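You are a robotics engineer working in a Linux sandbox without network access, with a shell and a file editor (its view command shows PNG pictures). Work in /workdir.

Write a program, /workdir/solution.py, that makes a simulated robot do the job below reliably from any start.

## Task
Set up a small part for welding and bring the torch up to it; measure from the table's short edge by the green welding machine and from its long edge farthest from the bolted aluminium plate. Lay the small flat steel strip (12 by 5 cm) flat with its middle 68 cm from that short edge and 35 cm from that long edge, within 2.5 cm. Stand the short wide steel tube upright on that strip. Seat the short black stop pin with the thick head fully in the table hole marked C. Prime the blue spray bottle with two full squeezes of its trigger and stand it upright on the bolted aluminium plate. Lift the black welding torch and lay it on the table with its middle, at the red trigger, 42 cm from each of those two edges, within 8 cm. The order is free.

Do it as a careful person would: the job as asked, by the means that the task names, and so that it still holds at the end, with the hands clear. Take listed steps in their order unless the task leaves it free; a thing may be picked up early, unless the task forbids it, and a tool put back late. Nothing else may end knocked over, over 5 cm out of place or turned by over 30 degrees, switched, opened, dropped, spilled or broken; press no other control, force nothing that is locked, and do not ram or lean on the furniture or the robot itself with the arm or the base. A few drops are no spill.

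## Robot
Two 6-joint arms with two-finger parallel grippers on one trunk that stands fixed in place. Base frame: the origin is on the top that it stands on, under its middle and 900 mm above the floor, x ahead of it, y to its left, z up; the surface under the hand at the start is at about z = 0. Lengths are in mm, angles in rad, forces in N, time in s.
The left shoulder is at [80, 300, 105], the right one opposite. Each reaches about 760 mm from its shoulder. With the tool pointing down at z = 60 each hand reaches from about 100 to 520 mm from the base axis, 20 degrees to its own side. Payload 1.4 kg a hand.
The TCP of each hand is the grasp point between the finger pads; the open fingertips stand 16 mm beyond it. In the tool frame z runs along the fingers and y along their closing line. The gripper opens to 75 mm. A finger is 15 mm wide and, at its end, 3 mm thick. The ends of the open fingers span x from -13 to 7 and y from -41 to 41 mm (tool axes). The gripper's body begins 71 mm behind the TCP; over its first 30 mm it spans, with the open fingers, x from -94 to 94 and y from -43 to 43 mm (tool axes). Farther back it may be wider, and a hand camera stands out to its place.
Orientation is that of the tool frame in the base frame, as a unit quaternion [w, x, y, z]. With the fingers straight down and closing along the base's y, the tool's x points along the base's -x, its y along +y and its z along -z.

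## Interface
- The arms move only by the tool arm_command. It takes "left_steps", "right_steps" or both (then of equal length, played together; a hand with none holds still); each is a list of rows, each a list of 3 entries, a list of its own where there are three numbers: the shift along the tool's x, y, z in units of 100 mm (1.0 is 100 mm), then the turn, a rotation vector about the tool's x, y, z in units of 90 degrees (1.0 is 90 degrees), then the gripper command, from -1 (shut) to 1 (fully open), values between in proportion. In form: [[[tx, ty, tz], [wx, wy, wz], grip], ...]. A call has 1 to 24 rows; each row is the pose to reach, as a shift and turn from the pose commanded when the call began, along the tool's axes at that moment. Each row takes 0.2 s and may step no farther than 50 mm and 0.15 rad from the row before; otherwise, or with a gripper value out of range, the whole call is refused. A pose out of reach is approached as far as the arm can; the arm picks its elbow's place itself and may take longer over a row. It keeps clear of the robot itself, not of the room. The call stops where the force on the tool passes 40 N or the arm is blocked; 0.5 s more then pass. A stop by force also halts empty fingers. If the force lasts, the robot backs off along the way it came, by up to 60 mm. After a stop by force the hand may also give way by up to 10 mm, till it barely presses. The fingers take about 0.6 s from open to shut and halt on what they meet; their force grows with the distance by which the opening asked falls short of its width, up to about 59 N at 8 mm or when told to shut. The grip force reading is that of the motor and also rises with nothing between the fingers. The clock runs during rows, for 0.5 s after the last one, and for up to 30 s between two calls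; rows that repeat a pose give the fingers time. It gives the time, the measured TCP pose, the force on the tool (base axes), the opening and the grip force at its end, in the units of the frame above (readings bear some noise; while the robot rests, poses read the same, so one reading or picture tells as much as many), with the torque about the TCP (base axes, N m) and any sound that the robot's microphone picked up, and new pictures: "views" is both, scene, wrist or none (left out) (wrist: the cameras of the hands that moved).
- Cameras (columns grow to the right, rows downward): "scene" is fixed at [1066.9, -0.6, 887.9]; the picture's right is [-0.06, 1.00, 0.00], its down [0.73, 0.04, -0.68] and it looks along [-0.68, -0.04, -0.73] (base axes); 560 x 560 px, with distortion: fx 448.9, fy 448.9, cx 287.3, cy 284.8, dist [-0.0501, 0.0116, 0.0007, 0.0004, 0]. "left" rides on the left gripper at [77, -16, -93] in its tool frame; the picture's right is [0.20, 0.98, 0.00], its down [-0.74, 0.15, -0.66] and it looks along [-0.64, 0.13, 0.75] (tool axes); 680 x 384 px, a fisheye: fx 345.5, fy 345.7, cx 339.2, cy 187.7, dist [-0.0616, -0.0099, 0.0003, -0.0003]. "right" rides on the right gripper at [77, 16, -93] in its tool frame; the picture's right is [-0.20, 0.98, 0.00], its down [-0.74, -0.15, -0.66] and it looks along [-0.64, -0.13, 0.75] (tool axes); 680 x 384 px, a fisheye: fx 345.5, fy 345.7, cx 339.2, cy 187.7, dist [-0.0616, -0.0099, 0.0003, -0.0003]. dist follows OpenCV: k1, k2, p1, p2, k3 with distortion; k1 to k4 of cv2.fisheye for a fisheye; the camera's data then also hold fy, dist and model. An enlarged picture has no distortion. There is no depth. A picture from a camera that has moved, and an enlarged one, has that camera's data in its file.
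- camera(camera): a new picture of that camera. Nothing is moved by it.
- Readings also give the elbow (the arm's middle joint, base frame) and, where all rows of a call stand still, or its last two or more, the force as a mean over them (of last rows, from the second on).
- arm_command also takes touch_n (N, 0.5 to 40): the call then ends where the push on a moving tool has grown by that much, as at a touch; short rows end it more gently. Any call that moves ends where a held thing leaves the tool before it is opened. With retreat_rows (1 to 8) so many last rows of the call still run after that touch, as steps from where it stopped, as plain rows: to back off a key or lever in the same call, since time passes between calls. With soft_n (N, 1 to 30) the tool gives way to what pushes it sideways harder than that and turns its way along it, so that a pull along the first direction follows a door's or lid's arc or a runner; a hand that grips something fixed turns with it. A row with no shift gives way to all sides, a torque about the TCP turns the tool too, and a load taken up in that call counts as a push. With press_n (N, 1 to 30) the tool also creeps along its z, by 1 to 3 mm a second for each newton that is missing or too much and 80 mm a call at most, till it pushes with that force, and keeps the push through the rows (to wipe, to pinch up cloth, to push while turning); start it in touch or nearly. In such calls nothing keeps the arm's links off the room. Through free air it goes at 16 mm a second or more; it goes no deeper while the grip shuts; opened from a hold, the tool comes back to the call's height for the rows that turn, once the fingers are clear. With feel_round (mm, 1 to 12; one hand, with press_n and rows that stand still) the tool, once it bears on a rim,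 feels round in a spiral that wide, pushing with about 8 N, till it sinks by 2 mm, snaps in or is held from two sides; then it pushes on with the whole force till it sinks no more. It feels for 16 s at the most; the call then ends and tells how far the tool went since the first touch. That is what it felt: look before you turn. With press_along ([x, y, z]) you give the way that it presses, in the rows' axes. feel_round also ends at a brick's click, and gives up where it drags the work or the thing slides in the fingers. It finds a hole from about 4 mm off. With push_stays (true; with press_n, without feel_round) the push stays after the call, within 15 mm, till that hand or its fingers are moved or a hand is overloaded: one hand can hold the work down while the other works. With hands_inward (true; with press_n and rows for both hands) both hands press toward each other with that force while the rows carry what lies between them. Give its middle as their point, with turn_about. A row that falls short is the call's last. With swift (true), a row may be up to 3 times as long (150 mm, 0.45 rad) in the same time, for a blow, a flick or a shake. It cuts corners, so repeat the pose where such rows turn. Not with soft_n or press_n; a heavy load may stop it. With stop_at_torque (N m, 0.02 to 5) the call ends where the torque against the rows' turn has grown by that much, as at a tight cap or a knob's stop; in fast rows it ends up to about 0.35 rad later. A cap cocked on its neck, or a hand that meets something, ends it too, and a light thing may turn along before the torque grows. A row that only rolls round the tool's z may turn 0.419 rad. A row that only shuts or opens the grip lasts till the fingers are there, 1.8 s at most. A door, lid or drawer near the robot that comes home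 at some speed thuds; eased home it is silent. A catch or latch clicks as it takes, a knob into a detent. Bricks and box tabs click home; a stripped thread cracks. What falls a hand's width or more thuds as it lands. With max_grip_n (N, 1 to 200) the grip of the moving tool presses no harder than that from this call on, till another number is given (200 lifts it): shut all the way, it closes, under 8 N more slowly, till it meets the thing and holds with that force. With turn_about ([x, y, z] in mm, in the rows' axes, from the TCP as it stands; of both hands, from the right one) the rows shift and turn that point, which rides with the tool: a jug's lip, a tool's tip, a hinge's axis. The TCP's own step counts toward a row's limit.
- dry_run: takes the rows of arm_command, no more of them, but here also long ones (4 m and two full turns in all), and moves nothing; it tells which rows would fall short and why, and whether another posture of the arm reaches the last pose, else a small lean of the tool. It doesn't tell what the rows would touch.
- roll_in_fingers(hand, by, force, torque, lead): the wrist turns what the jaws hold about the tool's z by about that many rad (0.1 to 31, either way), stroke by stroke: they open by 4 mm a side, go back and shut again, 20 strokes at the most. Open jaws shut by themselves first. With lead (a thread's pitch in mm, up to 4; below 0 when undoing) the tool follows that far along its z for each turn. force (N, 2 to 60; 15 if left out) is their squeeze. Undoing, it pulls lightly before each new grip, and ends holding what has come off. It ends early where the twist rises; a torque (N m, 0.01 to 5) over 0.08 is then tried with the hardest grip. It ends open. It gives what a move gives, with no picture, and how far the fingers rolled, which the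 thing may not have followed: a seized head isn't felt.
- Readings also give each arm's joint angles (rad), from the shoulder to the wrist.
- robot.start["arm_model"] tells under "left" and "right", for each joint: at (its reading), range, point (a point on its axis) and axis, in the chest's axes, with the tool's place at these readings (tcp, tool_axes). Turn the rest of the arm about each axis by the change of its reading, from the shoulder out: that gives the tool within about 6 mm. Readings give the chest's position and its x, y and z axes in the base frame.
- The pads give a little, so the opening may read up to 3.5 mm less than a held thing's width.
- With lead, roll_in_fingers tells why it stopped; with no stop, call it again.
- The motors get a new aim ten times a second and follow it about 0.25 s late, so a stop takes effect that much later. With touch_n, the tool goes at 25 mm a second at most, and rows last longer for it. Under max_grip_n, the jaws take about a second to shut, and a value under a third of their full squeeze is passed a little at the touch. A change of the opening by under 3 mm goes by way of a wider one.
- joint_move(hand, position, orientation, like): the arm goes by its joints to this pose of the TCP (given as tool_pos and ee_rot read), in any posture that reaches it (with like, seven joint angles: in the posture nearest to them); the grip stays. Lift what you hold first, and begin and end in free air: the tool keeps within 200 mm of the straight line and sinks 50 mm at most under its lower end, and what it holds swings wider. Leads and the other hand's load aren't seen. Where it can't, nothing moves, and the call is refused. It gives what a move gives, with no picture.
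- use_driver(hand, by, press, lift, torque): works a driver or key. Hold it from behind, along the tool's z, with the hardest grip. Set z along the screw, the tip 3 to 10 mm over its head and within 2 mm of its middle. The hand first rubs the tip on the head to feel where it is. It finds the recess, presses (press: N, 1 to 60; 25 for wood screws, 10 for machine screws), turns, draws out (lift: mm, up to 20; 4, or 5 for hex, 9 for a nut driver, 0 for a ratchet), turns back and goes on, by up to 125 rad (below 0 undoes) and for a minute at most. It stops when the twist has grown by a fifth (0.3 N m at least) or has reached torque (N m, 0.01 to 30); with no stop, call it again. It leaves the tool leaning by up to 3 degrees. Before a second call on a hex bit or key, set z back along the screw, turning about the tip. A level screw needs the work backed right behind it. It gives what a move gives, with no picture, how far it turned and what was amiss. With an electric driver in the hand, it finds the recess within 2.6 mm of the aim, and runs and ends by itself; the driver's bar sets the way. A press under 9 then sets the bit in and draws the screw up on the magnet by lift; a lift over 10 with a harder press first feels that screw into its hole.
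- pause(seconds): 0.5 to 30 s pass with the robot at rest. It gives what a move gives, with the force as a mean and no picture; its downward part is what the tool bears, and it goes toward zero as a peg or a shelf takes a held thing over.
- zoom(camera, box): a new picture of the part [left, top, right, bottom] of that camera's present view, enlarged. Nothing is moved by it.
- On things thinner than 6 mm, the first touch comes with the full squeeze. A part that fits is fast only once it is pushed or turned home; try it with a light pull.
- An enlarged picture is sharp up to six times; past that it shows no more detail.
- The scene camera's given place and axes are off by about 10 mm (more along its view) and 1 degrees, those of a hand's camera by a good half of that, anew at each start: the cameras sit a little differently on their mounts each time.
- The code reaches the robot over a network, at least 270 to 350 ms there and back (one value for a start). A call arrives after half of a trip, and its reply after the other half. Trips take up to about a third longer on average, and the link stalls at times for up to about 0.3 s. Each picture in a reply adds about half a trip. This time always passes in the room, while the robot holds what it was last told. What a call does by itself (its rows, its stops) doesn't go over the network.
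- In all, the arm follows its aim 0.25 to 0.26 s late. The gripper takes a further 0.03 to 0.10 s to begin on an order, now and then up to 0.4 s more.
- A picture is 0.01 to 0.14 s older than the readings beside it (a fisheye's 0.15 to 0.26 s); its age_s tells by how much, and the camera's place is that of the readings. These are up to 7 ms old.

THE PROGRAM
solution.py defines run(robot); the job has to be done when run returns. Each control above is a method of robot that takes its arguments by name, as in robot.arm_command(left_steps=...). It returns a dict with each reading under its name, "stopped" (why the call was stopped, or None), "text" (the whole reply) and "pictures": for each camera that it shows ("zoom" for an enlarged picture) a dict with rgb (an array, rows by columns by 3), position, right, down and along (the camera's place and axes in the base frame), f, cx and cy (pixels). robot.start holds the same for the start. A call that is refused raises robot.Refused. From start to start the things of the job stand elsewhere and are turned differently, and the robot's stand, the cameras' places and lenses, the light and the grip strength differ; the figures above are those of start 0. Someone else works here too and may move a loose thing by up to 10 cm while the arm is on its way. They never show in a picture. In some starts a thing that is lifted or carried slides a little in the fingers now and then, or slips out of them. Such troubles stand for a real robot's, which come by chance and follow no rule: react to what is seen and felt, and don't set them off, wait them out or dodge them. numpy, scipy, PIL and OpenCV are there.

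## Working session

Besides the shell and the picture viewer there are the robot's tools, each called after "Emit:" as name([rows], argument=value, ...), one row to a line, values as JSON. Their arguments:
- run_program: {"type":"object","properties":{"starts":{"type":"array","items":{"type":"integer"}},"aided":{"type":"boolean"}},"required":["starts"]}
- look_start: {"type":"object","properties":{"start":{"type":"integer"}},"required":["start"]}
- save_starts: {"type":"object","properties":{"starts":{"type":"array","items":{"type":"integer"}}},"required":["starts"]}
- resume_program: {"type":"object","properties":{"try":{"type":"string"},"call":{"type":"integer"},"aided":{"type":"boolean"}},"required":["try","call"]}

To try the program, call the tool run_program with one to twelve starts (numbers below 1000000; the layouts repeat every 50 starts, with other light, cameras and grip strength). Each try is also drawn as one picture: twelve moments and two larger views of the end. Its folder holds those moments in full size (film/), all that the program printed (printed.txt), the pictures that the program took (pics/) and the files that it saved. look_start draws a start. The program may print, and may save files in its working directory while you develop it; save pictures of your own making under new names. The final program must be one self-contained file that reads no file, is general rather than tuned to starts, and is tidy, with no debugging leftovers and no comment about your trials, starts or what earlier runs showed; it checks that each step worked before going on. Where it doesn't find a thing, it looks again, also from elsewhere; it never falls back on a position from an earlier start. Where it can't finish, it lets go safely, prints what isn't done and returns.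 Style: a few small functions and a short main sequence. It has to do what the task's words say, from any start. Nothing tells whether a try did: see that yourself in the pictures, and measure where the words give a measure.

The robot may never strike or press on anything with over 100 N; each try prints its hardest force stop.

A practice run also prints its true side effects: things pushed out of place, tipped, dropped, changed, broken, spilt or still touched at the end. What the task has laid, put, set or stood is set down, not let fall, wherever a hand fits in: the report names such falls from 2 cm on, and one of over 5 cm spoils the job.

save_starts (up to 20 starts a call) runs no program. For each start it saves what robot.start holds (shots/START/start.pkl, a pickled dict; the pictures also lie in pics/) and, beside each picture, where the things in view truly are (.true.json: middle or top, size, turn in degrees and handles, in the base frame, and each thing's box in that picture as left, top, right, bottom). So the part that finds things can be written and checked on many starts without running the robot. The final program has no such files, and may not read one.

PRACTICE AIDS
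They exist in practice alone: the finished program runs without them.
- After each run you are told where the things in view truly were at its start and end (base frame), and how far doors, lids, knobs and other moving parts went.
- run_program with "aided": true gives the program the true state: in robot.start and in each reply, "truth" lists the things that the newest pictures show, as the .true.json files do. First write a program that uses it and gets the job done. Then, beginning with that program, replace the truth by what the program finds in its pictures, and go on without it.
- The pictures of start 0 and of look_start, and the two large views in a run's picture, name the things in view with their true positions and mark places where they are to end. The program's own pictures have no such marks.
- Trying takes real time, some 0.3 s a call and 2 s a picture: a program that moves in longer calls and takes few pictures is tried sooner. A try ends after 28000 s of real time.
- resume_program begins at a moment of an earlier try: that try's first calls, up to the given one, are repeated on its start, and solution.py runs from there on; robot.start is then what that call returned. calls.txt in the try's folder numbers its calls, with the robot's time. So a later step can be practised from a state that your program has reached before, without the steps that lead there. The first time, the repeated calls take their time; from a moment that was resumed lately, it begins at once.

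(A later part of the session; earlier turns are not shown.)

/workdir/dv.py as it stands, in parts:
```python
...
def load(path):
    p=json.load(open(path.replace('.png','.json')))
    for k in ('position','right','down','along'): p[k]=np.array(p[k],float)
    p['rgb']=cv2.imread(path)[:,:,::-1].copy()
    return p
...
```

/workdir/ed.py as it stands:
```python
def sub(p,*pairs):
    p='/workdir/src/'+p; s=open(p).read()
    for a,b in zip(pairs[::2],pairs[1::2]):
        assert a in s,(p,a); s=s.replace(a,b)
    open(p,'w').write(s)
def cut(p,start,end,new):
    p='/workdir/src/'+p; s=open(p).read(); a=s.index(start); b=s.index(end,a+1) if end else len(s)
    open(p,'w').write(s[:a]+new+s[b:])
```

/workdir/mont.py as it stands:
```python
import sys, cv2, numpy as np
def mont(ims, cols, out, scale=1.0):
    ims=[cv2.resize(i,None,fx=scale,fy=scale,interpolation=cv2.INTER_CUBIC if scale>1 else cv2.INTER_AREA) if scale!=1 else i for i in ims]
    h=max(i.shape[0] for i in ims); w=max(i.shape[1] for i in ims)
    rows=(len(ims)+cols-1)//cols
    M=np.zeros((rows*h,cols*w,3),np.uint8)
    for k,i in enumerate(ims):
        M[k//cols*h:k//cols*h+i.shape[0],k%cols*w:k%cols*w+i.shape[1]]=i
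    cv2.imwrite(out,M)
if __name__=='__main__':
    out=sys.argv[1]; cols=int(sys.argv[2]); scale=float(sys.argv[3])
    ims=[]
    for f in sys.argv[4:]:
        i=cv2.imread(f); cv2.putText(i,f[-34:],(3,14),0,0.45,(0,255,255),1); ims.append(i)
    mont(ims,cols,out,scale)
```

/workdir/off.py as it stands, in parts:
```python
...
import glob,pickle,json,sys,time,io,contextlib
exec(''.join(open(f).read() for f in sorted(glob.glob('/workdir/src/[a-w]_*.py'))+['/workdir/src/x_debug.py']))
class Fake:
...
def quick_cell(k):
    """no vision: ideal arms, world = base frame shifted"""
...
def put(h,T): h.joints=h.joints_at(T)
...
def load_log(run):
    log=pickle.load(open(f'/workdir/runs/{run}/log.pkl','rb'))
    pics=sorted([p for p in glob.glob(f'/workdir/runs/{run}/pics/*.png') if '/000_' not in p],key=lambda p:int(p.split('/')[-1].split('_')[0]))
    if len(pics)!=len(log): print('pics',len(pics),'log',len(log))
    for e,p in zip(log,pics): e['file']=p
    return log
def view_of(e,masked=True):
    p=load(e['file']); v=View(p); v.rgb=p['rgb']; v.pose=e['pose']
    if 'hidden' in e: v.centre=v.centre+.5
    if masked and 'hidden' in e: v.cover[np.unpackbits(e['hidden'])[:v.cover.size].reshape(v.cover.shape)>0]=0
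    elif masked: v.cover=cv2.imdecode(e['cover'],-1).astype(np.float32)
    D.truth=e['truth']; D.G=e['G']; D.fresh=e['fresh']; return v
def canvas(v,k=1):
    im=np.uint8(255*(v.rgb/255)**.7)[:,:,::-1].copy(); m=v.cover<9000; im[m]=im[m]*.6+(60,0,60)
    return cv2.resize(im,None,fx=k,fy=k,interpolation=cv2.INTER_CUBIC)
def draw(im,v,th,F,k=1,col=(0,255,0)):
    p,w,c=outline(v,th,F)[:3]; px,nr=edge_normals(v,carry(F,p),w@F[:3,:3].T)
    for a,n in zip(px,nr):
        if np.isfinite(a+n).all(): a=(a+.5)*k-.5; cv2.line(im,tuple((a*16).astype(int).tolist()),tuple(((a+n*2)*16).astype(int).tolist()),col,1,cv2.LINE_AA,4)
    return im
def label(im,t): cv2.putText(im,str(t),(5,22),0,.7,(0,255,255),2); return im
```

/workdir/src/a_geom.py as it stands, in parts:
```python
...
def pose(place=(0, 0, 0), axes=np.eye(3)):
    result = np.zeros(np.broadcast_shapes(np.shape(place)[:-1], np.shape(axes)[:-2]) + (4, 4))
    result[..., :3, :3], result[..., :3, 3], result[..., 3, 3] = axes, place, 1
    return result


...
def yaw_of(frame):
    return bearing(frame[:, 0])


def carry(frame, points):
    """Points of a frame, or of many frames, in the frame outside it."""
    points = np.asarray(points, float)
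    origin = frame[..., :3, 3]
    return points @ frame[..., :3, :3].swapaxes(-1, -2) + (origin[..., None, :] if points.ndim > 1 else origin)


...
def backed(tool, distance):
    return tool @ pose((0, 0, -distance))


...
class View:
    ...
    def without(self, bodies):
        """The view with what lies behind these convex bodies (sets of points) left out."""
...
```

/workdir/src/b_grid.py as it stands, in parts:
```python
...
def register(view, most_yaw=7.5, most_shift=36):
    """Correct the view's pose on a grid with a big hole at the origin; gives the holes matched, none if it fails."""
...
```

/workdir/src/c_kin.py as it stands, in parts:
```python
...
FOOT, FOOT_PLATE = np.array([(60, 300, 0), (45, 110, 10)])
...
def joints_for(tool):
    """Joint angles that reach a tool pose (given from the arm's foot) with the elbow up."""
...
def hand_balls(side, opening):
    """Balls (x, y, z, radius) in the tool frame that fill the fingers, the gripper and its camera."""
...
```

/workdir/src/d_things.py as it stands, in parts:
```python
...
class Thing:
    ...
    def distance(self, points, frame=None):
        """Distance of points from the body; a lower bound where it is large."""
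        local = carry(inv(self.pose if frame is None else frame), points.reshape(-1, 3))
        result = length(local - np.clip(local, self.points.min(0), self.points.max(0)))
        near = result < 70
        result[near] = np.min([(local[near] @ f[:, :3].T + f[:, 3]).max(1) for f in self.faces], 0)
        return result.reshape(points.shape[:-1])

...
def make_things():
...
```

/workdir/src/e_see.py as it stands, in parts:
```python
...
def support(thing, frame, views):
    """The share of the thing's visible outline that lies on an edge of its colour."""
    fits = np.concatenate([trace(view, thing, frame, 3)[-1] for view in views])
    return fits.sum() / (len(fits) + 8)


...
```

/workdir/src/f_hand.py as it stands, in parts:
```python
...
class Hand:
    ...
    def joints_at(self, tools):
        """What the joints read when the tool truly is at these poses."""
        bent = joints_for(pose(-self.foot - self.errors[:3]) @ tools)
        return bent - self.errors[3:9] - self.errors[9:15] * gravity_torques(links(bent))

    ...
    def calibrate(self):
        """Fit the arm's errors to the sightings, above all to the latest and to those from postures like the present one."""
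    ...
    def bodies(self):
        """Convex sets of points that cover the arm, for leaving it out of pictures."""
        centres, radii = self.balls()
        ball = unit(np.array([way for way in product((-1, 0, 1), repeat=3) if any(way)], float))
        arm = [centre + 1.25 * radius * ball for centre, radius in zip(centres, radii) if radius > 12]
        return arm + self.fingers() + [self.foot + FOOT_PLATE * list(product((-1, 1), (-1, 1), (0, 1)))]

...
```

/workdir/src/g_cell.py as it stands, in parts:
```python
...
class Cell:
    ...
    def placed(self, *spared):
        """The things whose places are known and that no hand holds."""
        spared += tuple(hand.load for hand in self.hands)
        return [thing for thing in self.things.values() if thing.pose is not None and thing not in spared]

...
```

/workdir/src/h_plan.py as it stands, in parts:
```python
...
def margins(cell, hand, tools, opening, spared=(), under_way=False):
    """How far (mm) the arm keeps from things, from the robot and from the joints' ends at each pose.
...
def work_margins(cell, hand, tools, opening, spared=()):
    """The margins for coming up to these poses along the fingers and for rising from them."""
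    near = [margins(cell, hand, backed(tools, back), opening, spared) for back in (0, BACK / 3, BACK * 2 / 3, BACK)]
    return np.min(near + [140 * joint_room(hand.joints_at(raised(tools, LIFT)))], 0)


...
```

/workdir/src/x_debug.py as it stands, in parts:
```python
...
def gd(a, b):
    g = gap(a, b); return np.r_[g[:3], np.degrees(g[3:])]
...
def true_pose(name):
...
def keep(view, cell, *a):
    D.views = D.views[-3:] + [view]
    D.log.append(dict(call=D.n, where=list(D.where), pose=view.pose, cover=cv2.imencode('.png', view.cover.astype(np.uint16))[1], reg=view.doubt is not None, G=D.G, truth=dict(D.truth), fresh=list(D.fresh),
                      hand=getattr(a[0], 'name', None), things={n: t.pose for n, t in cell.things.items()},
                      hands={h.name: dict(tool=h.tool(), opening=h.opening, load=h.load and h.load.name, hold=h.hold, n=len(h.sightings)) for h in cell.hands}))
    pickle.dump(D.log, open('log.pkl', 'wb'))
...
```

```bash
cd /workdir && grep -v '^ *$' runs/020_start2/printed.txt | grep "'survey'" | cut -c1-150 | head -44; grep -v '^ *$' runs/020_start2/printed.txt | grep -v "'survey'" | cut -c1-150 | sed -n 61,90p
```

```text
#5 0s ['survey'] bottle found 0.80 [-0.   0.4  0.5] yaw 0.4 tilt 0 searched
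#5 0s ['survey'] pendant found 0.53 no truth searched
#13 43s ['survey'] bottle found 0.79 [0.6 0.4 0.5] yaw 0.5 tilt 0 
#13 43s ['survey'] pendant found 0.60 [ 1.4 -0.2 -0. ] yaw -179.2 tilt 0 
#25 88s ['survey'] bottle found 0.67 [0.9 0.4 0.5] yaw 0.4 tilt 0 
#25 88s ['survey'] pendant found 0.59 [ 1.4  0.9 -0. ] yaw -179.0 tilt 0 
#25 88s ['survey'] torch found 0.59 [-0.6 -0.8 -0. ] yaw -0.0 tilt 90 searched
#25 88s ['survey'] pin found 0.80 [0.4 0.1 0. ] yaw 0.0 tilt 0 searched
#25 88s ['survey'] strip found 0.86 [0.4 0.3 0. ] yaw -0.0 tilt 0 searched
#25 88s ['survey'] tube found 0.71 [ 0.1 -0.1  0. ] yaw 0.0 tilt 0 searched
#39 144s ['survey'] bottle found 0.78 [0.7 0.4 0.5] yaw 0.5 tilt 0 
#39 144s ['survey'] pendant found 0.61 [ 1.2 -0.3 -0. ] yaw -179.5 tilt 0 
#51 183s ['survey'] bottle found 0.69 [1.  0.5 0.5] yaw 0.4 tilt 0 
#51 183s ['survey'] pendant found 0.57 [ 1.1  1.1 -0. ] yaw -179.3 tilt 0 
#51 183s ['survey'] torch found 0.59 [-0.6 -0.6  0. ] yaw -0.0 tilt 90 
#51 183s ['survey'] pin found 0.80 [0.5 0.1 0. ] yaw 0.0 tilt 0 
#51 183s ['survey'] strip found 0.85 [0.4 0.3 0. ] yaw -0.1 tilt 0 
#51 183s ['survey'] tube found 0.70 [ 0.2 -0.1  0. ] yaw 0.0 tilt 0 
#202 508s ['survey'] bottle found 0.65 [1.  0.3 0.5] yaw 0.8 tilt 0 
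#202 508s ['survey'] pendant found 0.59 [ 1.2 -0.8 -0. ] yaw -179.6 tilt 0 
#214 549s ['survey'] bottle found 0.56 [1.4 0.3 0.5] yaw 0.7 tilt 0 
#214 549s ['survey'] pendant found 0.58 [ 1.   0.7 -0. ] yaw -179.2 tilt 0 
#214 549s ['survey'] torch found 0.57 [-0.5 -0.5  0. ] yaw 0.0 tilt 90 
#214 549s ['survey'] pin found 0.76 [0.4 0.1 0. ] yaw 0.0 tilt 0 
#214 549s ['survey'] strip found 0.86 [0.5 0.2 0. ] yaw 0.1 tilt 0 
#214 549s ['survey'] tube found 0.68 [ 0.6 -0.1  0. ] yaw 0.0 tilt 0 
#265 631s ['survey'] bottle found 0.63 [0.6 0.1 0.5] yaw 0.9 tilt 0 
#265 631s ['survey'] pendant found 0.58 [ 1.2 -0.5 -0. ] yaw -179.3 tilt 0 
#277 671s ['survey'] bottle found 0.54 [0.8 0.1 0.5] yaw 0.8 tilt 0 searched
#277 671s ['survey'] pendant found 0.57 [ 1.5  0.7 -0. ] yaw -178.9 tilt 0 
#277 671s ['survey'] torch found 0.58 [-0.6 -0.8  0. ] yaw -0.0 tilt 90 
#277 671s ['survey'] pin found 0.74 [ 0.1 -0.2 -0. ] yaw 0.0 tilt 0 
#277 671s ['survey'] strip found 0.87 [0.3 0.1 0. ] yaw 0.2 tilt 0 
#277 671s ['survey'] tube found 0.68 [ 0.4 -0.2  0. ] yaw 0.0 tilt 0 
#282 671s ['survey'] bottle found 0.63 [0.7 0.2 0.5] yaw 0.4 tilt 0 
#282 671s ['survey'] pendant found 0.59 [ 1.2  0.1 -0. ] yaw -179.1 tilt 0 
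#294 740s ['survey'] bottle found 0.55 [0.9 0.2 0.5] yaw 0.3 tilt 0 searched
#294 740s ['survey'] pendant found 0.53 [ 1.1  0.9 -0. ] yaw -179.1 tilt 0 searched
#294 740s ['survey'] torch found 0.58 [ 0.1 -0.  -0. ] yaw 0.1 tilt 90 
#294 740s ['survey'] pin found 0.77 [ 0.4 -0.2 -0. ] yaw 0.0 tilt 0 
#294 740s ['survey'] strip found 0.87 [0.6 0.2 0. ] yaw -0.0 tilt 0 
#294 740s ['survey'] tube found 0.70 [ 0.6 -0.1  0. ] yaw 0.0 tilt 0 
#299 740s ['survey'] bottle found 0.60 [0.8 0.2 0.5] yaw 0.8 tilt 0 
#299 740s ['survey'] pendant found 0.60 [ 1.1 -0.1 -0. ] yaw -179.4 tilt 0 
#185 475s held tube 37.0 0.59 [-0.1 -0.5 -0.6] yaw 0.0 tilt 1 est tilt 0.2 tcp [-0.3  0.  22.1]
#188 485s held tube 37.0 0.57 [ 0.1  0.3 -0.5] yaw 0.0 tilt 0 est tilt 0.3 tcp [-0.7 -0.2 22.1]
#188 485s ['put_down'] strip found 0.83 [-0.7 -0.3  0. ] yaw 0.0 tilt 0 
#191 498s pressed 7 [ 249.4 -129.9    5.8] [2.6, 0.7, 7.3]
#196 502s ['locate'] tube found 0.68 [ 0.  -0.4  0. ] yaw 0.0 tilt 0 
#202 508s route via 1
#208 532s route via 1
#214 549s survey: plate [-0.2 -0.   0. ] yaw 0.0 tilt None C [-0.  0.  0.] welder 1 [-0. -0.  0.] cpu 286
#215 549s grip pin right w 24.6 o 56 heading 0 lean 0.00 margin 16 end [ 331.8 -237.4  -22. ] 0 worth 18
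#218 567s ['locate'] pin found 0.75 [ 0.2 -0.1  0. ] yaw 0.0 tilt 0 
#225 576s ['locate'] pin found 0.77 [ 0.3 -0.1  0. ] yaw 0.0 tilt 0 
#231 585s ['locate'] pin found 0.78 [-0.   0.2  0. ] yaw 0.0 tilt 0 
#232 589s shut 24.2
#235 591s held pin 24.2 0.84 [ 0.1 -0.1 -0.6] yaw 0.0 tilt 1 est tilt 0.0 tcp [ 0.6 -0.3 52.4]
#235 591s route via 1
#239 599s held pin 24.2 0.83 [-0.2  0.4 -0.3] yaw 0.0 tilt 1 est tilt 0.2 tcp [ 0.7 -0.2 52.4]
#245 606s held pin 24.2 0.78 [ 0.5  0.5 -0.1] yaw 0.0 tilt 1 est tilt 0.2 tcp [ 0.5 -0.1 52.4]
#248 613s pressed 6 [ 330.7 -237.8   -0.8] [-3.0, -0.6, 2.5]
#252 615s held pin 24.1 0.76 [-0.3 -0.1 -0.5] yaw 0.0 tilt 1 est tilt 0.1 tcp [ 0.6 -0.3 52.4]
#253 619s pressed 6 [ 331.7 -236.9   -8.5] [-0.2, 0.3, -1.0]
#254 622s pressed 15 [ 332.1 -236.3  -23.8] [1.0, -0.9, 13.4]
#259 627s ['locate'] pin found 0.76 [-0.2 -0.3 -0. ] yaw 0.0 tilt 0 
#260 631s grip torch NONE
#260 631s grip torch NONE
#260 631s grip torch NONE
#260 631s grip torch NONE
#260 631s grip torch NONE
Looking again: no hand can move the torch from where it is
#265 631s route via 1
#271 655s route via 1
```

View /workdir/runs/020_start2/film.png

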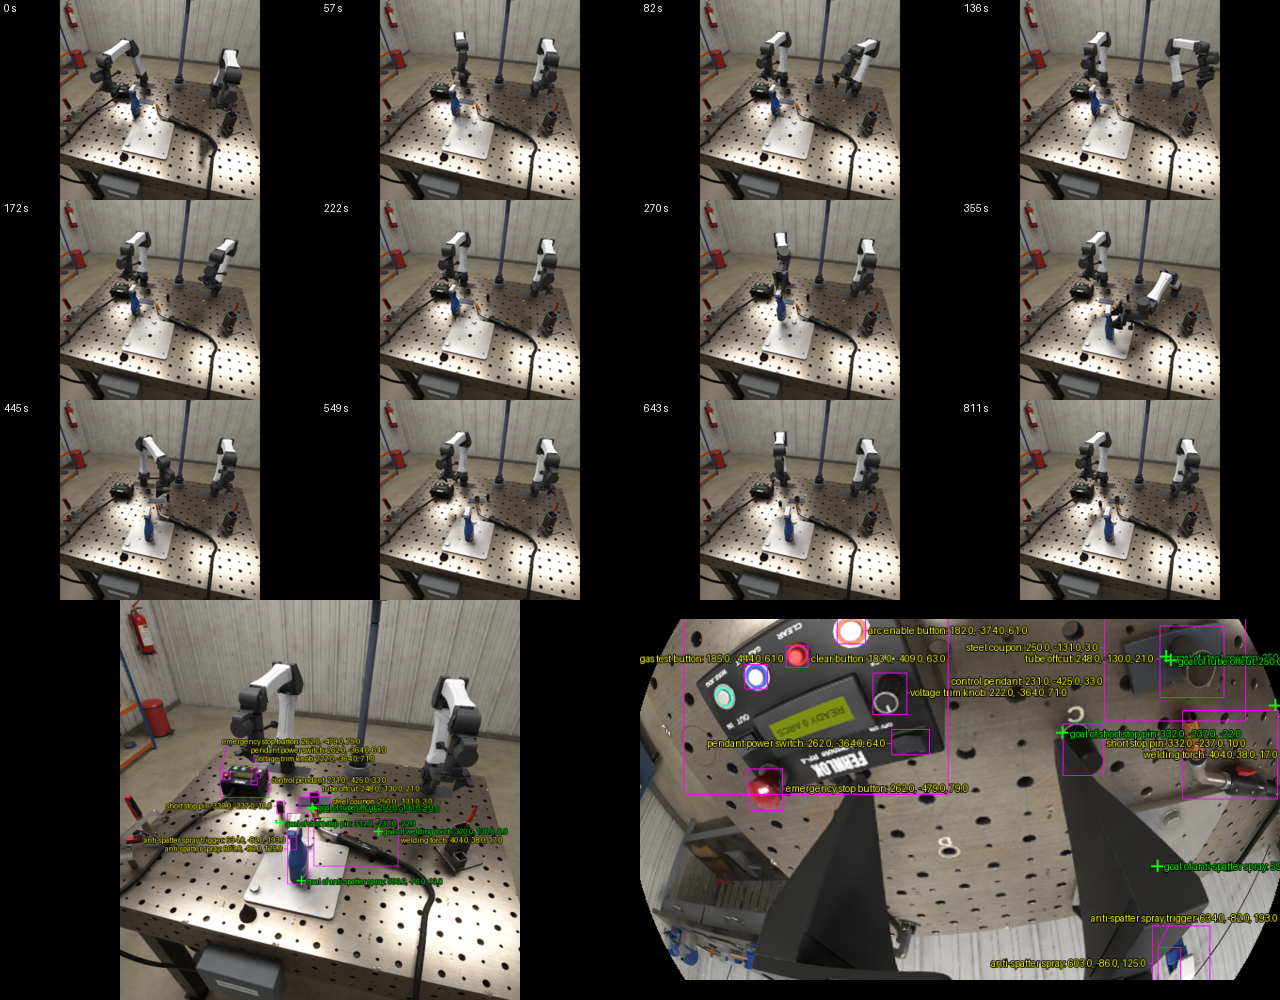

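```bash
cd /workdir && cat > t_x.py <<'EOF'
from off import *
log=load_log('020_start2'); e=[e for e in log if e['call']<=260][-1]
c=quick_cell(2); G=e['G']
for n,t in c.things.items(): t.pose=inv(G)@e['things'][n]
for h in c.hands: put(h,inv(G)@e['hands'][h.name]['tool'])
t=c.things['torch']; h=c.hands[1]
for g in t.grips:
    T=t.pose@g.tools
    print(T[:,:3,3],h.joints_at(T).round(2)*10,work_margins(c,h,T,g.opening))
    for th in c.placed():
        b=hand_balls(1,g.opening); print(th.name,(th.distance(carry(T,b[:,:3]))-b[:,3]).min(-1))
for e in log:
    if e['hand']=='left':
        v=view_of(e,False); print(e['call'],e['where'],carry(inv(G),e['hands']['left']['tool'][:3,3]),gd(v.told,v.pose)[:3]-G[:3,3],gd(v.told,v.pose)[3:],e['reg'],e['truth'].get('pliers handle',{}).get('angle'))
print(e['truth']['pliers handle'],e['truth']['steel tool stand'],e['truth']['welding pliers'])
EOF
python3 t_x.py
```

```text
[[450.1  82.2  20. ]] [[ -4.1   7.1  12.8  11.5  -0.  -16.7]] [17.4]
strip [201.1]
tube [200.7]
pin [235.2]
bottle [108.7]
torch [17.4]
pendant [364.8]
plate [18.6]
[[455.6  99.4  20. ]
 [455.6  99.4  20. ]] [[ -5.6   7.6  11.9  11.9   0.   13.2]
 [ -3.7   7.   12.9  11.5  -0.  -16.3]] [11.7 17.4]
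strip [160.1 211.4]
tube [177.  214.1]
pin [250.  252.5]
bottle [ 91.  114.4]
torch [13.  17.4]
pendant [379.  382.6]
plate [15.8 34. ]
5 ['survey'] [392.9 296.4 142.5] [  3.    8.1 -18.7] [-0.8 -4.3 -0.9] True None
13 ['survey'] [230.  315.4 153.8] [  3.7   9.1 -18.3] [-0.6 -4.5 -0.9] True None
22 ['survey'] [199.9 237.3 146. ] [  5.1  -8.5 -17.8] [-2.7 -3.5 -0.8] True None
24 ['survey'] [265.6 178.  181.3] [10.1 -3.7 -7.8] [-1.7 -3.6 -1.1] True None
32 ['survey', 'find_welder'] [180.7 431.8 202.1] [-10.1  21.4  -6.9] [ 1.6 -3.3 -1.4] True None
39 ['survey'] [230.4 321.1 143.6] [  3.4   9.3 -18.1] [-0.4 -4.4 -1. ] True None
48 ['survey'] [203.7 248.7 144.7] [  5.8  -6.6 -18. ] [-2.4 -3.7 -0.8] True None
50 ['survey'] [257.  166.7 176.6] [10.2 -5.3 -7.5] [-1.9 -3.5 -1. ] True None
59 ['survey', 'find_welder'] [191.6 427.8 194. ] [-8.4 20.1 -7.9] [ 1.8 -3.4 -1.4] True None
95 ['learn_near'] [568.1  10.2 164.4] [-4.1 -5.5 -8. ] [-0.5 -4.9 -1.2] False None
97 ['locate'] [577.2 -17.4 162.9] [  6.  -10.9  15.4] [-1.2 -5.  -1.1] False None
103 ['locate'] [581.6 -44.3 163.9] [  5.1 -11.5  15.2] [-1.3 -4.8 -1. ] False None
110 ['locate'] [592.3 -79.1 162.5] [  4.  -12.4  16.3] [-1.6 -4.9 -1. ] False None
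120 ['locate'] [593.5 -77.5 164.8] [  3.7 -12.4  16.4] [-1.5 -4.9 -1. ] False None
128 ['locate'] [603.3 -78.4 166.3] [  2.5 -12.4  16.5] [-1.5 -4.9 -1. ] False None
135 ['locate'] [601.3 -13.  163.4] [  4.3 -11.8  14.9] [-1.2 -5.1 -1. ] False None
202 ['survey'] [216.4 306.4 147.8] [  3.5   8.6 -18.5] [-0.7 -4.5 -1. ] True None
211 ['survey'] [201.  230.1 140. ] [  5.2  -8.5 -18.8] [-2.8 -3.5 -1. ] True None
213 ['survey'] [259.6 172.6 180.5] [10.2 -3.8 -7.2] [-1.8 -3.4 -1.1] True None
265 ['survey'] [222.9 320.1 143.8] [  3.3   8.7 -18.7] [-0.4 -4.5 -0.9] True None
274 ['survey'] [193.7 248.3 139.9] [  4.7  -9.3 -18. ] [-2.6 -3.6 -0.8] True None
276 ['survey'] [275.7 168.7 176.5] [10.2 -3.6 -7.4] [-1.7 -3.6 -1.1] True None
282 ['survey'] [220.5 314.  145.8] [  3.2   9.2 -18.3] [-0.5 -4.5 -0.9] True None
291 ['survey'] [202.5 251.1 142.2] [  6.5  -6.2 -18.2] [-2.3 -3.7 -0.8] True None
293 ['survey'] [259.  171.3 178.2] [ 9.7 -4.4 -7.5] [-1.9 -3.5 -1.3] True None
299 ['survey'] [209.  304.7 146.6] [  4.3   8.  -17.9] [-0.6 -4.3 -0.9] True None
309 ['survey'] [201.6 257.7 141.8] [  6.2  -5.7 -18.2] [-2.2 -3.8 -0.7] True None
311 ['survey'] [267.7 165.7 177.9] [10.4 -5.1 -7.8] [-1.8 -3.7 -1.1] True None
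{'name': 'pliers handle', 'centre': [420.0, 373.0, 123.0], 'moves': 'turns', 'axis': [0.34, 0.94, -0.04], 'pivot': [392.0, 381.0, 79.0], 'now': 9.6, 'shut_open': [0.0, 24.0]} {'name': 'steel tool stand', 'centre': [403.0, 391.0, 59.0], 'size': [107.0, 106.0, 117.0], 'yaw': -58.0, 'tilt': 0, 'foot_top_z': [0.0, 117.0]} {'name': 'welding pliers', 'centre': [384.0, 385.0, 107.0], 'size': [46.0, 12.0, 185.0], 'yaw': -20.0, 'tilt': 6, 'foot_top_z': [12.0, 202.0]}
```

```bash
cd /workdir && python3 - <<'EOF'
from ed import *
sub('x_debug.py',"hold=h.hold, n=len(h.sightings))","hold=h.hold, n=len(h.sightings), errors=h.errors, joints=h.joints, foot=h.foot, mount=h.mount)",
"hand=getattr(a[0], 'name', None),","hand=getattr(a[0], 'name', None), origin=cell.origin,")
EOF
cat > t_x.py <<'EOF'
from off import *
np.set_printoptions(precision=3)
log=load_log('020_start2'); e=[e for e in log if e['call']<=260][-1]
c=quick_cell(2); G=e['G']; h=c.hands[1]
c.origin=G[:3,3]+(1,-4.5,0)
for k in c.hands: k.foot=k.foot+c.origin
for n,t in c.things.items(): t.pose=e['things'][n]
for x in log:
    if x['hand']=='left' and x['call']<=260:
        v=view_of(x,False); h.mount=inv(x['hands']['left']['tool'])@x['pose']
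        h.joints=joints_for(pose(-FOOT)@v.told@inv(h.told_mount))
        if len(register(v,3,20)): h.sightings.append((h.joints,v.pose,6*v.doubt)); h.calibrate()
print(h.errors)
for k in c.hands: put(k,e['hands'][k.name]['tool'])
t=c.things['torch']
for g in t.grips:
    T=t.pose@g.tools
    print(T[:,:3,3],h.joints_at(T),h.joints_at(backed(T,66)),work_margins(c,h,T,g.opening),[margins(c,h,backed(T,b),g.opening) for b in (0,22,44,66)])
print(t.pose, yaw_of(t.pose))
EOF
python3 t_x.py
```

```text
[-16.573   4.434  -2.447   0.01   -0.007  -0.018  -0.052   0.016   0.033   0.      0.      0.004   0.003   0.001  -0.      0.06   -0.098  -0.019  -0.002  -0.      0.002]
[[473.894  65.611  20.   ]] [[-0.408  0.779  1.171  1.259 -0.016 -1.692]] [[-0.408  0.782  0.903  1.524 -0.016 -1.692]] [1.553] [array([17.412]), array([18.]), array([15.034]), array([1.553])]
[[479.389  82.751  20.   ]
 [479.389  82.751  20.   ]] [[-0.557  0.833  1.074  1.301 -0.016  1.301]
 [-0.369  0.773  1.181  1.255 -0.016 -1.653]] [[-0.557  0.857  0.77   1.582 -0.016  1.301]
 [-0.369  0.774  0.916  1.518 -0.016 -1.653]] [-6.565  2.327] [array([13.   , 17.412]), array([18.733, 18.733]), array([ 8.204, 15.71 ]), array([-6.565,  2.327])]
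[[ -0.305   0.952   0.    476.336]
 [ -0.952  -0.305   0.     73.229]
 [  0.      0.      1.      0.   ]
 [  0.      0.      0.      1.   ]] -1.8810541480403609
```

```bash
cd /workdir && cat > t_x.py <<'EOF'
from off import *
log=load_log('020_start2')
print([(e['call'],e['truth']['pliers handle']['now'],e['truth']['welding pliers']['tilt']) for e in log if 'pliers handle' in e['fresh'] or 'welding pliers' in e['fresh']])
import glob
names={}
for f in sorted(glob.glob('shots/*/pics/000_*.true.json')):
    T=json.load(open(f))['things']; dy=[t for t in T if t['name']=='welding table']
    if not dy: continue
    dy=dy[0]['top'][1]+10
    for t in T:
        if 'centre' in t and 'size' in t: names.setdefault(t['name'],set()).add((t['centre'][0],t['centre'][1]-dy,t['centre'][2],tuple(t['size']),t['yaw']))
for n,s in names.items(): print(n,len(s),list(s)[:2])
for k in range(30):
    try: s=pickle.load(open(f'shots/{k}/start.pkl','rb')); print(k,s['left_tool_pos'],s['right_tool_pos'],end=' | ')
    except Exception as x: pass
EOF
python3 t_x.py; grep -n "" runs/020_start2/calls.txt | sed -n 1,36p | cut -c1-120
```

```text
[(1, 0.1, 10), (2, 0.1, 10), (3, 0.1, 10), (4, 0.1, 10), (5, 0.1, 10), (9, 9.6, 6), (10, 9.6, 6), (11, 9.6, 6), (12, 9.6, 6), (13, 9.6, 6), (16, 9.6, 6), (18, 9.6, 6), (22, 9.6, 6), (24, 9.6, 6), (35, 9.6, 6), (36, 9.6, 6), (37, 9.6, 6), (38, 9.6, 6), (39, 9.6, 6), (42, 9.6, 6), (44, 9.6, 6), (48, 9.6, 6), (64, 9.6, 6), (66, 9.6, 6), (67, 9.6, 6), (70, 9.6, 6), (71, 9.6, 6), (73, 9.6, 6), (74, 9.6, 6), (79, 9.6, 6), (80, 9.6, 6), (83, 9.6, 6), (84, 9.6, 6), (91, 9.6, 6), (92, 9.6, 6), (141, 9.6, 6), (142, 9.6, 6), (146, 9.6, 6), (147, 9.6, 6), (150, 9.6, 6), (151, 9.6, 6), (154, 9.6, 6), (155, 9.6, 6), (158, 9.6, 6), (159, 9.6, 6), (165, 9.6, 6), (166, 9.6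, 6), (170, 9.6, 6), (171, 9.6, 6), (175, 9.6, 6), (176, 9.6, 6), (179, 9.6, 6), (180, 9.6, 6), (184, 9.6, 6), (185, 9.6, 6), (187, 9.6, 6), (188, 9.6, 6), (195, 9.6, 6), (196, 9.6, 6), (199, 9.6, 6), (200, 9.6, 6), (205, 9.6, 6), (207, 9.6, 6), (211, 9.6, 6), (213, 9.6, 6), (217, 9.6, 6), (218, 9.6, 6), (224, 9.6, 6), (225, 9.6, 6), (230, 9.6, 6), (231, 9.6, 6), (234, 9.6, 6), (235, 9.6, 6), (238, 9.6, 6), (239, 9.6, 6), (244, 9.6, 6), (245, 9.6, 6), (251, 9.6, 6), (252, 9.6, 6), (258, 9.6, 6), (259, 9.6, 6), (262, 9.6, 6), (263, 9.6, 6), (268, 9.6, 6), (270, 9.6, 6), (274, 9.6, 6), (276, 9.6, 6), (278, 9.6, 6), (279, 9.6, 6), (280, 9.6, 6), (281, 9.6, 6), (282, 9.6, 6), (285, 9.6, 6), (287, 9.6, 6), (291, 9.6, 6), (302, 9.6, 6), (304, 9.6, 6), (309, 9.6, 6)]
welding torch 1 [(404.0, 88.0, 17.0, (212.0, 34.0, 301.0), 118.0)]
short stop pin 1 [(230.0, 0.0, 32.0, (25.0, 25.0, 64.0), -90.0)]
steel coupon 30 [(319.0, -167.0, 3.0, (50.0, 120.0, 6.0), 0.0), (340.0, -159.0, 3.0, (50.0, 120.0, 6.0), 0.0)]
tube offcut 24 [(169.0, -201.0, 15.0, (38.0, 38.0, 30.0), -178.0), (151.0, -139.0, 15.0, (38.0, 38.0, 30.0), 90.0)]
anti-spatter spray 30 [(422.0, -297.0, 112.0, (99.0, 52.0, 225.0), 113.0), (404.0, -144.0, 112.0, (99.0, 52.0, 225.0), 6.0)]
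welding pliers 1 [(390.0, 430.0, 107.0, (46.0, 12.0, 185.0), -13.0)]
control pendant 1 [(231.0, -375.0, 33.0, (155.0, 142.0, 66.0), -88.0)]
torch nozzle 1 [(337.0, -53.0, 17.0, (24.0, 24.0, 55.0), 118.0)]
steel tool stand 1 [(403.0, 441.0, 59.0, (107.0, 106.0, 117.0), -58.0)]
0 [398.4, 297.2, 131.5] [307.1, -297.9, 130.8] | 1 [389.6, 219.1, 131.7] [388.4, -219.0, 131.1] | 2 [397.2, 297.3, 148.7] [377.7, -407.0, 132.0] | 3 [398.8, 297.5, 130.7] [298.5, -241.8, 130.9] | 4 [389.0, 219.9, 131.9] [387.6, -221.3, 131.1] | 5 [399.5, 297.2, 113.8] [398.1, -298.0, 130.8] | 6 [396.3, 297.7, 130.9] [307.4, -298.0, 130.5] | 7 [399.4, 297.0, 117.7] [388.9, -219.6, 131.0] | 8 [399.2, 297.9, 121.1] [398.9, -297.6, 130.7] | 9 [399.4, 297.1, 120.0] [379.3, -409.2, 130.9] | 10 [397.0, 297.4, 132.1] [306.5, -297.5, 130.8] | 11 [399.6, 297.8, 120.3] [398.5, -298.0, 131.0] | 12 [398.3, 297.1, 132.1] [307.3, -297.6, 130.5] | 13 [396.5, 296.7, 144.8] [389.1, -219.4, 131.2] | 14 [398.8, 297.2, 131.1] [380.1, -408.1, 130.9] | 15 [398.7, 297.2, 132.4] [389.1, -219.4, 131.0] | 16 [398.4, 297.0, 132.7] [399.2, -298.3, 131.0] | 17 [399.0, 297.2, 126.1] [399.5, -297.5, 130.7] | 18 [398.1, 297.4, 140.5] [388.2, -219.3, 131.1] | 19 [398.9, 297.8, 123.2] [307.7, -299.5, 130.6] | 20 [396.7, 297.7, 131.7] [380.0, -407.1, 130.6] | 21 [397.2, 297.3, 131.8] [379.4, -407.5, 130.8] | 22 [397.8, 297.4, 131.4] [378.8, -408.6, 131.0] | 23 [389.9, 218.9, 131.4] [388.4, -218.7, 130.8] | 24 [398.9, 297.2, 133.1] [308.0, -296.5, 132.6] | 25 [399.2, 297.3, 122.4] [379.5, -407.7, 130.9] | 26 [399.4, 296.8, 120.0] [388.0, -219.4, 131.2] | 27 [397.7, 297.4, 131.7] [398.7, -297.7, 130.9] | 28 [398.8, 297.1, 131.6] [307.0, -297.6, 130.5] | 29 [398.5, 297.5, 131.4] [378.0, -406.9, 131.3] | 1:1 11.0 s zoom
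2:2 11.6 s zoom
3:3 12.2 s zoom
4:4 12.7 s camera
5:5 15.9 s camera
6:6 39.5 s arm_command
7:7 41.3 s arm_command
8:8 43.2 s arm_command
9:9 43.5 s zoom
10:10 44.0 s zoom
11:11 44.6 s zoom
12:12 45.1 s camera
13:13 48.8 s camera
14:14 56.6 s arm_command
15:15 58.8 s arm_command
16:16 59.1 s camera
17:17 65.2 s arm_command
18:18 65.5 s camera
19:19 71.0 s arm_command
20:20 73.9 s arm_command
21:21 75.9 s arm_command
22:22 76.2 s camera
23:23 81.8 s arm_command
24:24 82.1 s camera
25:25 87.5 s arm_command
26:26 120.5 s arm_command
27:27 122.3 s arm_command
28:28 122.6 s camera
29:29 127.6 s arm_command
30:30 131.0 s arm_command
31:31 135.3 s arm_command
32:32 135.7 s camera
33:33 141.5 s arm_command
34:34 144.1 s arm_command
35:35 144.4 s zoom
36:36 145.0 s zoom
```

```bash
cd /workdir && cat > t_x.py <<'EOF'
from off import *
ims=[]
for run,calls in (('020_start2',(28,32,54,59)),('020_start4',(30,34))):
    for e in load_log(run):
        if e['call'] in calls:
            v=view_of(e,False); colours = cv2.GaussianBlur(v.log, (0, 0), 2).reshape(-1, 3)
            white = np.median(colours[colours.sum(1) >= np.percentile(colours.sum(1), 75)], 0)
            red, green, blue = (colours - white).T
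            m=(green-np.maximum(red,blue)).reshape(v.log.shape[:2])
            ims+= [label(canvas(v),e['call']), cv2.cvtColor(np.uint8(np.clip(128+m*1280,0,255)),cv2.COLOR_GRAY2BGR)]
mont([cv2.resize(i,None,fx=.6,fy=.6,interpolation=cv2.INTER_AREA) for i in ims],4,'viz/a.png',1)
EOF
python3 t_x.py
```

```text
(no output)
```

View /workdir/viz/a.png

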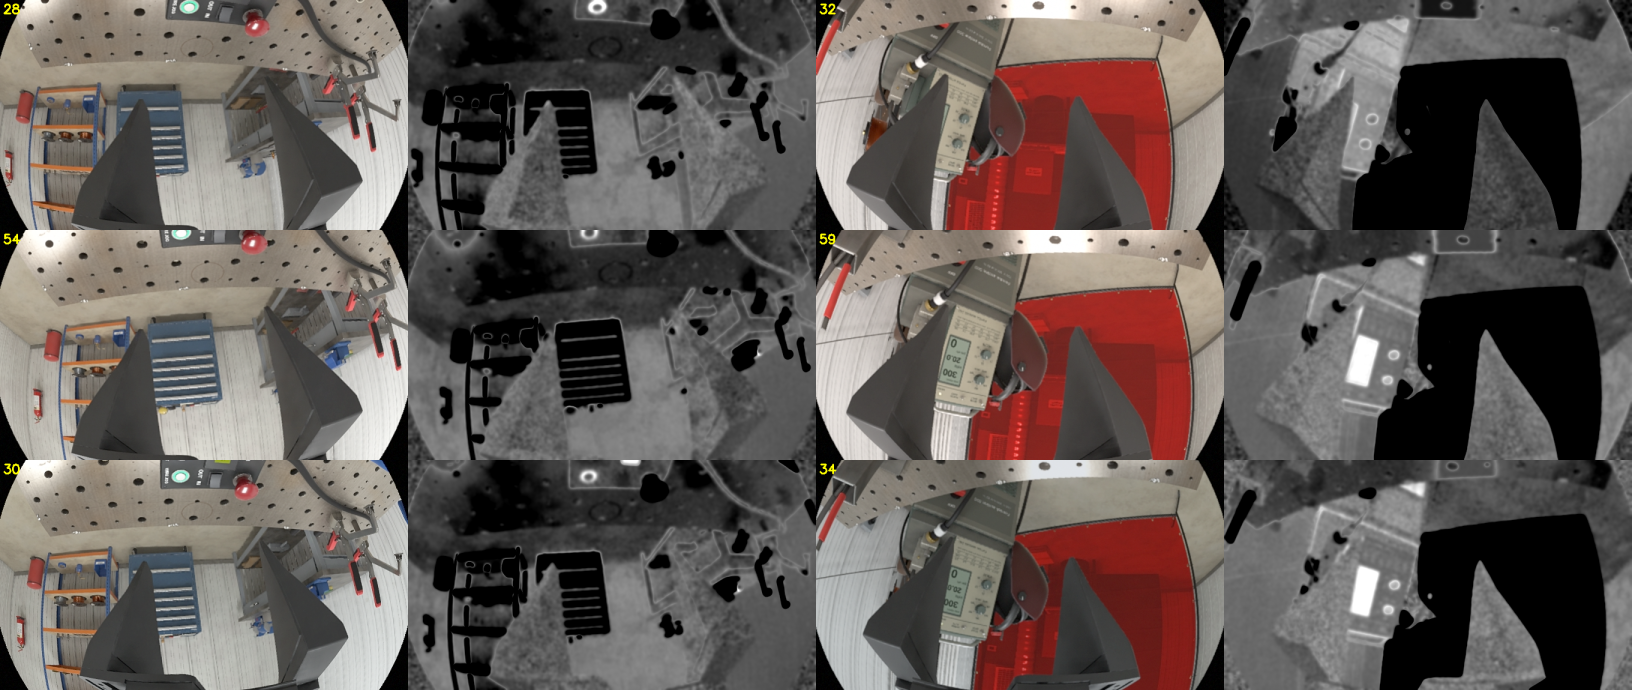

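```bash
cd /workdir && cat > t_green.py <<'EOF'
from off import *
np.set_printoptions(precision=3)
import glob
T=make_things()
for run in sorted(glob.glob('runs/0[12]*/log.pkl')):
    run=run.split('/')[1]
    if run<'018': continue
    for e in load_log(run):
        if 'find_welder' in e['where']:
            v=view_of(e); p=T['pendant']; p.pose=e['things']['pendant']
            if p.pose is not None: v=v.without(p.bodies())
            colours = cv2.GaussianBlur(v.log, (0, 0), 2)[v.cover>9000]
            white = np.median(colours[colours.sum(1) >= np.percentile(colours.sum(1), 75)], 0)
            red, green, blue = (colours - white).T; lit=colours.mean(1)>np.log(40)
            print(run,e['hand'].ljust(5),np.array([np.mean(lit&(green>red+a)&(green>blue+b)) for a,b in ((.05,.05),(.02,.05),(0,.08),(0,.12),(-.02,.1),(.01,.07))]))
EOF
python3 t_green.py
```

```text
018_start0 right [0. 0. 0. 0. 0. 0.]
018_start0 left  [0.008 0.012 0.019 0.001 0.023 0.013]
018_start5 right [0. 0. 0. 0. 0. 0.]
018_start5 left  [0.022 0.03  0.033 0.004 0.048 0.027]
019_start0 right [0. 0. 0. 0. 0. 0.]
019_start0 left  [0.007 0.012 0.019 0.001 0.027 0.013]
019_start5 right [0. 0. 0. 0. 0. 0.]
019_start5 left  [0.01  0.017 0.026 0.001 0.042 0.021]
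020_start1 right [0. 0. 0. 0. 0. 0.]
020_start1 left  [0.007 0.014 0.018 0.001 0.026 0.013]
020_start2 right [0. 0. 0. 0. 0. 0.]
020_start2 left  [0.005 0.036 0.045 0.008 0.034 0.034]
020_start2 right [0. 0. 0. 0. 0. 0.]
020_start2 left  [0.016 0.029 0.043 0.001 0.055 0.038]
020_start3 right [0. 0. 0. 0. 0. 0.]
020_start3 left  [0.01  0.012 0.008 0.    0.012 0.007]
020_start4 right [0. 0. 0. 0. 0. 0.]
020_start4 left  [0.015 0.024 0.042 0.006 0.065 0.033]
020_start6 right [0. 0. 0. 0. 0. 0.]
020_start6 left  [0.011 0.016 0.018 0.001 0.028 0.007]
020_start7 right [0. 0. 0. 0. 0. 0.]
020_start7 left  [0.014 0.02  0.031 0.005 0.053 0.024]
```

```bash
cd /workdir && grep -v '^ *$' runs/020_start3/printed.txt | grep -v "'survey'" | cut -c1-150 | sed -n 4,44p; echo; grep -v '^ *$' runs/020_start4/printed.txt | grep -v "'survey'\|route via" | cut -c1-150 | sed -n 4,75p
```

```text
#28 132s green left 0.0092
#29 139s survey: plate [-0.2 -0.   0. ] yaw 0.0 tilt None C None welder 1 [-0. -0.  0.] cpu 109
#30 139s grip bottle right w 23 o 75 heading 65 lean 1.05 margin 14 end [573.1   7.   13. ] 30 worth 15
#30 139s route via 1
#33 147s bearing True
#33 147s route via 1
#37 157s ['locate'] bottle found 0.68 [-0.9 -0.9  0.5] yaw -2.2 tilt 0 
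#41 165s ['locate'] bottle found 0.66 [-0.8 -0.8  0.5] yaw -2.0 tilt 0 
#45 172s ['locate'] bottle found 0.63 [-0.3 -0.8  0.5] yaw -1.6 tilt 0 
#48 179s shut 24.0
#51 180s held bottle 24.0 0.71 [-2.1  0.1 -0.5] yaw 0.4 tilt 3 est tilt 3.4 tcp [ -2.9  -0.  209.6]
Looking again: the bottle can't be put down as it is held
#51 180s route via 1
#55 196s held bottle 24.0 0.69 [-0.5  1.3 -0.1] yaw 0.3 tilt 1 est tilt 1.2 tcp [ -2.7   0.2 209.8]
#58 212s pressed 7 [ 416.5 -313.    -0.3] [-1.0, -1.9, 4.8]
#63 217s ['locate'] bottle found 0.66 [-0.7 -0.6  0.5] yaw -0.1 tilt 0 
#76 235s route via 1
#87 274s survey: plate [-0.2 -0.   0. ] yaw 0.0 tilt None C None welder 1 [-0. -0.  0.] cpu 190
#88 274s grip bottle right w 23 o 75 heading 29 lean 1.20 margin 20 end [573.1   7.   13. ] 30 worth 16
#88 274s route via 1
#91 304s bearing True
#94 314s ['locate'] bottle found 0.58 [-1.1 -0.1  0.5] yaw -0.9 tilt 0 
#98 319s ['locate'] bottle found 0.57 [-1.1  0.2  0.5] yaw -1.3 tilt 0 
#102 325s ['locate'] bottle found 0.60 [-0.   0.1  0.5] yaw -1.6 tilt 0 
#107 333s shut 23.8
#110 335s held bottle 23.8 0.68 [-0.7  0.9 -0.4] yaw -0.1 tilt 4 est tilt 4.1 tcp [ -2.2  -0.4 209. ]
#110 335s route via 1
#114 353s held bottle 23.8 0.71 [ 1.3 -0.2  1.9] yaw 0.5 tilt 2 est tilt 1.4 tcp [ -3.8   0.  210.1]
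#117 369s pressed 7 [584.4  12.6  14.6] [3.7, 2.0, 2.4]
#122 374s ['locate'] bottle found 0.66 [0.3 0.  0.5] yaw -0.4 tilt 0 
#125 385s bearing False
#128 393s ['locate'] bottle found 0.69 [-0.2  0.8  0.5] yaw -0.1 tilt 0 
#132 398s ['locate'] bottle found 0.60 [1.6 1.  0.5] yaw 1.3 tilt 0 
#137 404s ['locate'] bottle found 0.64 [-0.2  0.5  0.5] yaw 0.9 tilt 0 
   #141 heard click
#141 412s shut 46.5
#143 415s squeeze True
#145 415s ['locate'] bottle found 0.45 [0.8 1.4 0.5] yaw 2.5 tilt 0 searched
   #149 heard click
#149 432s shut 46.8
#151 435s squeeze True

#35 149s survey: plate [-0.2 -0.   0. ] yaw 0.0 tilt None C [-0.  0.  0.] welder 1 [-0. -0.  0.] cpu 111
#37 149s grip bottle right w 23 o 75 heading -45 lean 1.20 margin 20 end [571.8 -90.4  13. ] -15 worth 16
#40 158s bearing True
#43 167s ['locate'] bottle found 0.60 [-0.1  1.2  0.5] yaw 2.1 tilt 0 
#46 172s ['locate'] bottle found 0.69 [-0.7  0.3  0.5] yaw -0.4 tilt 0 
#50 177s ['locate'] bottle found 0.66 [-0.1  0.   0.5] yaw -1.2 tilt 0 
#51 181s shut 23.7
#54 182s held bottle 23.7 0.71 [-0.2 -0.6  0.8] yaw -0.3 tilt 3 est tilt 2.5 tcp [ -3.4  -0.6 208.1]
#58 199s held bottle 23.7 0.76 [-0.2  0.5  1.5] yaw -0.2 tilt 2 est tilt 1.4 tcp [ -4.6  -0.1 210.4]
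#61 207s pressed 7 [579.2 -86.9  13.7] [0.7, 1.0, 1.7]
#66 211s ['locate'] bottle found 0.64 [0.2 0.7 0.5] yaw 0.2 tilt 0 
#69 223s bearing True
#72 231s ['locate'] bottle found 0.77 [ 0.7 -0.9  0.5] yaw -0.3 tilt 0 
#76 236s ['locate'] bottle found 0.82 [1.  0.1 0.5] yaw -1.6 tilt 0 
#81 242s ['locate'] bottle found 0.66 [-0.5 -3.8  0.5] yaw -16.2 tilt 0 
#85 252s bearing False
#88 259s ['locate'] bottle found 0.63 [ 4.  -1.2  0.5] yaw 0.5 tilt 0 
#92 268s bearing True
#95 275s ['locate'] bottle found 0.79 [-1.1 -0.1  0.5] yaw 0.4 tilt 0 
#99 280s ['locate'] bottle found 0.76 [-0.7 -0.1  0.5] yaw -0.5 tilt 0 
#103 285s ['locate'] bottle found 0.69 [-1.8 -2.2  0.5] yaw -15.8 tilt 0 
Looking again: no hand got to the trigger
#130 345s survey: plate [-0.2 -0.   0. ] yaw 0.0 tilt None C [-0.  0.  0.] welder 1 [-0. -0.  0.] cpu 175
#132 356s bearing True
#135 364s ['locate'] bottle found 0.77 [-0.5 -0.4  0.5] yaw 0.8 tilt 0 
#139 369s ['locate'] bottle found 0.81 [0.1 0.  0.5] yaw -0.8 tilt 0 
#143 374s ['locate'] bottle found 0.69 [ 0.4 -0.7  0.5] yaw -0.1 tilt 0 
   #146 heard click
#146 380s shut 46.9
#148 384s squeeze True
#150 384s ['locate'] bottle found 0.59 [-0.7 -5.   0.5] yaw -16.7 tilt 0 
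#154 392s shut 30.5
#156 395s squeeze False
#160 398s ['locate'] bottle found 0.58 [ 0.7 -3.2  0.5] yaw 1.4 tilt 0 
Looking again: the try to prime the bottle did not work out
#178 446s survey: plate [-0.2 -0.   0. ] yaw 0.0 tilt None C [-0.  0.  0.] welder 1 [-0. -0.  0.] cpu 206
#180 457s bearing True
#183 464s ['locate'] bottle found 0.76 [-0.4 -0.3  0.5] yaw 0.6 tilt 0 
#187 469s ['locate'] bottle found 0.81 [ 0.1 -0.7  0.5] yaw -1.8 tilt 0 
#193 476s ['locate'] bottle found 0.68 [-1.3 -5.1  0.5] yaw -16.8 tilt 0 
#197 487s bearing False
#200 493s ['locate'] bottle found 0.61 [ 1.8 -2.2  0.5] yaw 0.7 tilt 0 
#204 502s bearing True
#207 509s ['locate'] bottle found 0.79 [-1.2 -0.   0.5] yaw -0.4 tilt 0 
#211 514s ['locate'] bottle found 0.73 [-0.5 -1.1  0.5] yaw -1.0 tilt 0 
#215 520s ['locate'] bottle found 0.69 [-2.  -2.8  0.5] yaw -16.7 tilt 0 
Looking again: no hand got to the trigger
#242 582s survey: plate [-0.2 -0.   0. ] yaw 0.0 tilt None C [-0.  0.  0.] welder 1 [-0. -0.  0.] cpu 248
#244 593s bearing True
#247 600s ['locate'] bottle found 0.71 [-0.5 -1.2  0.5] yaw 0.9 tilt 0 
#252 606s ['locate'] bottle found 0.78 [-0.2 -1.3  0.5] yaw -0.9 tilt 0 
#256 612s ['locate'] bottle found 0.67 [-1.6 -3.3  0.5] yaw -17.4 tilt 0 
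#260 622s bearing False
#263 629s ['locate'] bottle found 0.62 [ 1.3 -2.1  0.5] yaw 0.8 tilt 0 
#267 638s bearing True
#271 647s ['locate'] bottle found 0.78 [-1.4 -0.1  0.5] yaw -0.9 tilt 0 
#276 653s ['locate'] bottle found 0.79 [-0.6 -0.1  0.5] yaw -1.4 tilt 0 
#279 657s ['locate'] bottle found 0.66 [-1.7 -1.8  0.5] yaw -17.1 tilt 0 
Looking again: no hand got to the trigger
#306 717s survey: plate [-0.2 -0.   0. ] yaw 0.0 tilt None C [-0.  0.  0.] welder 1 [-0. -0.  0.] cpu 287
#308 726s bearing True
#311 733s ['locate'] bottle found 0.77 [-0.4 -0.7  0.5] yaw -1.1 tilt 0 
#315 738s ['locate'] bottle found 0.81 [-0.1 -0.   0.5] yaw -1.5 tilt 0 
#318 742s ['locate'] bottle found 0.67 [-1.4 -2.8  0.5] yaw -17.2 tilt 0 
#322 752s bearing False
#325 759s ['locate'] bottle found 0.61 [ 1.5 -2.4  0.5] yaw 1.0 tilt 0 
#329 768s bearing True
#333 777s ['locate'] bottle found 0.79 [-1.   0.2  0.5] yaw -0.9 tilt 0 
#337 782s ['locate'] bottle found 0.75 [-1.1  0.1  0.5] yaw -1.4 tilt 0 
#342 789s ['locate'] bottle found 0.70 [-0.2  0.6  0.5] yaw -0.8 tilt 0 
   #345 heard click
#345 796s shut 45.1
```

```bash
cd /workdir && cat > t_show.py <<'EOF'
"""t_show.py RUN THING calls... : the views at these calls with truth (green) and the next logged estimate (red)"""
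from off import *
run,name=sys.argv[1:3]; calls=[int(a) for a in sys.argv[3:]]
log=load_log(run); T=make_things()[name]; ims=[]
for i,e in enumerate(log):
    if e['call'] in calls:
        v=view_of(e); im=canvas(v); F=true_pose(name); draw(im,v,T,F)
        j=i+1+(e['hand'] is not None); E=log[min(j,len(log)-1)]['things'][name]
        if E is not None: draw(im,v,T,E,1,(0,0,255))
        im=label(im,'%d true %.2f est %.2f'%(e['call'],support(T,F,[v]),support(T,E,[v]) if E is not None else 0))
        ims.append(cv2.resize(im,None,fx=500/im.shape[0],fy=500/im.shape[0],interpolation=cv2.INTER_AREA))
rows=[np.hstack(ims[i:i+2]) for i in range(0,len(ims),2)]; W=max(r.shape[1] for r in rows)
cv2.imwrite('viz/a.png',np.vstack([np.pad(r,((0,0),(0,W-r.shape[1]),(0,0))) for r in rows]))
EOF
python3 t_show.py 020_start4 bottle 75 76 80 81
```

```text
(no output)
```

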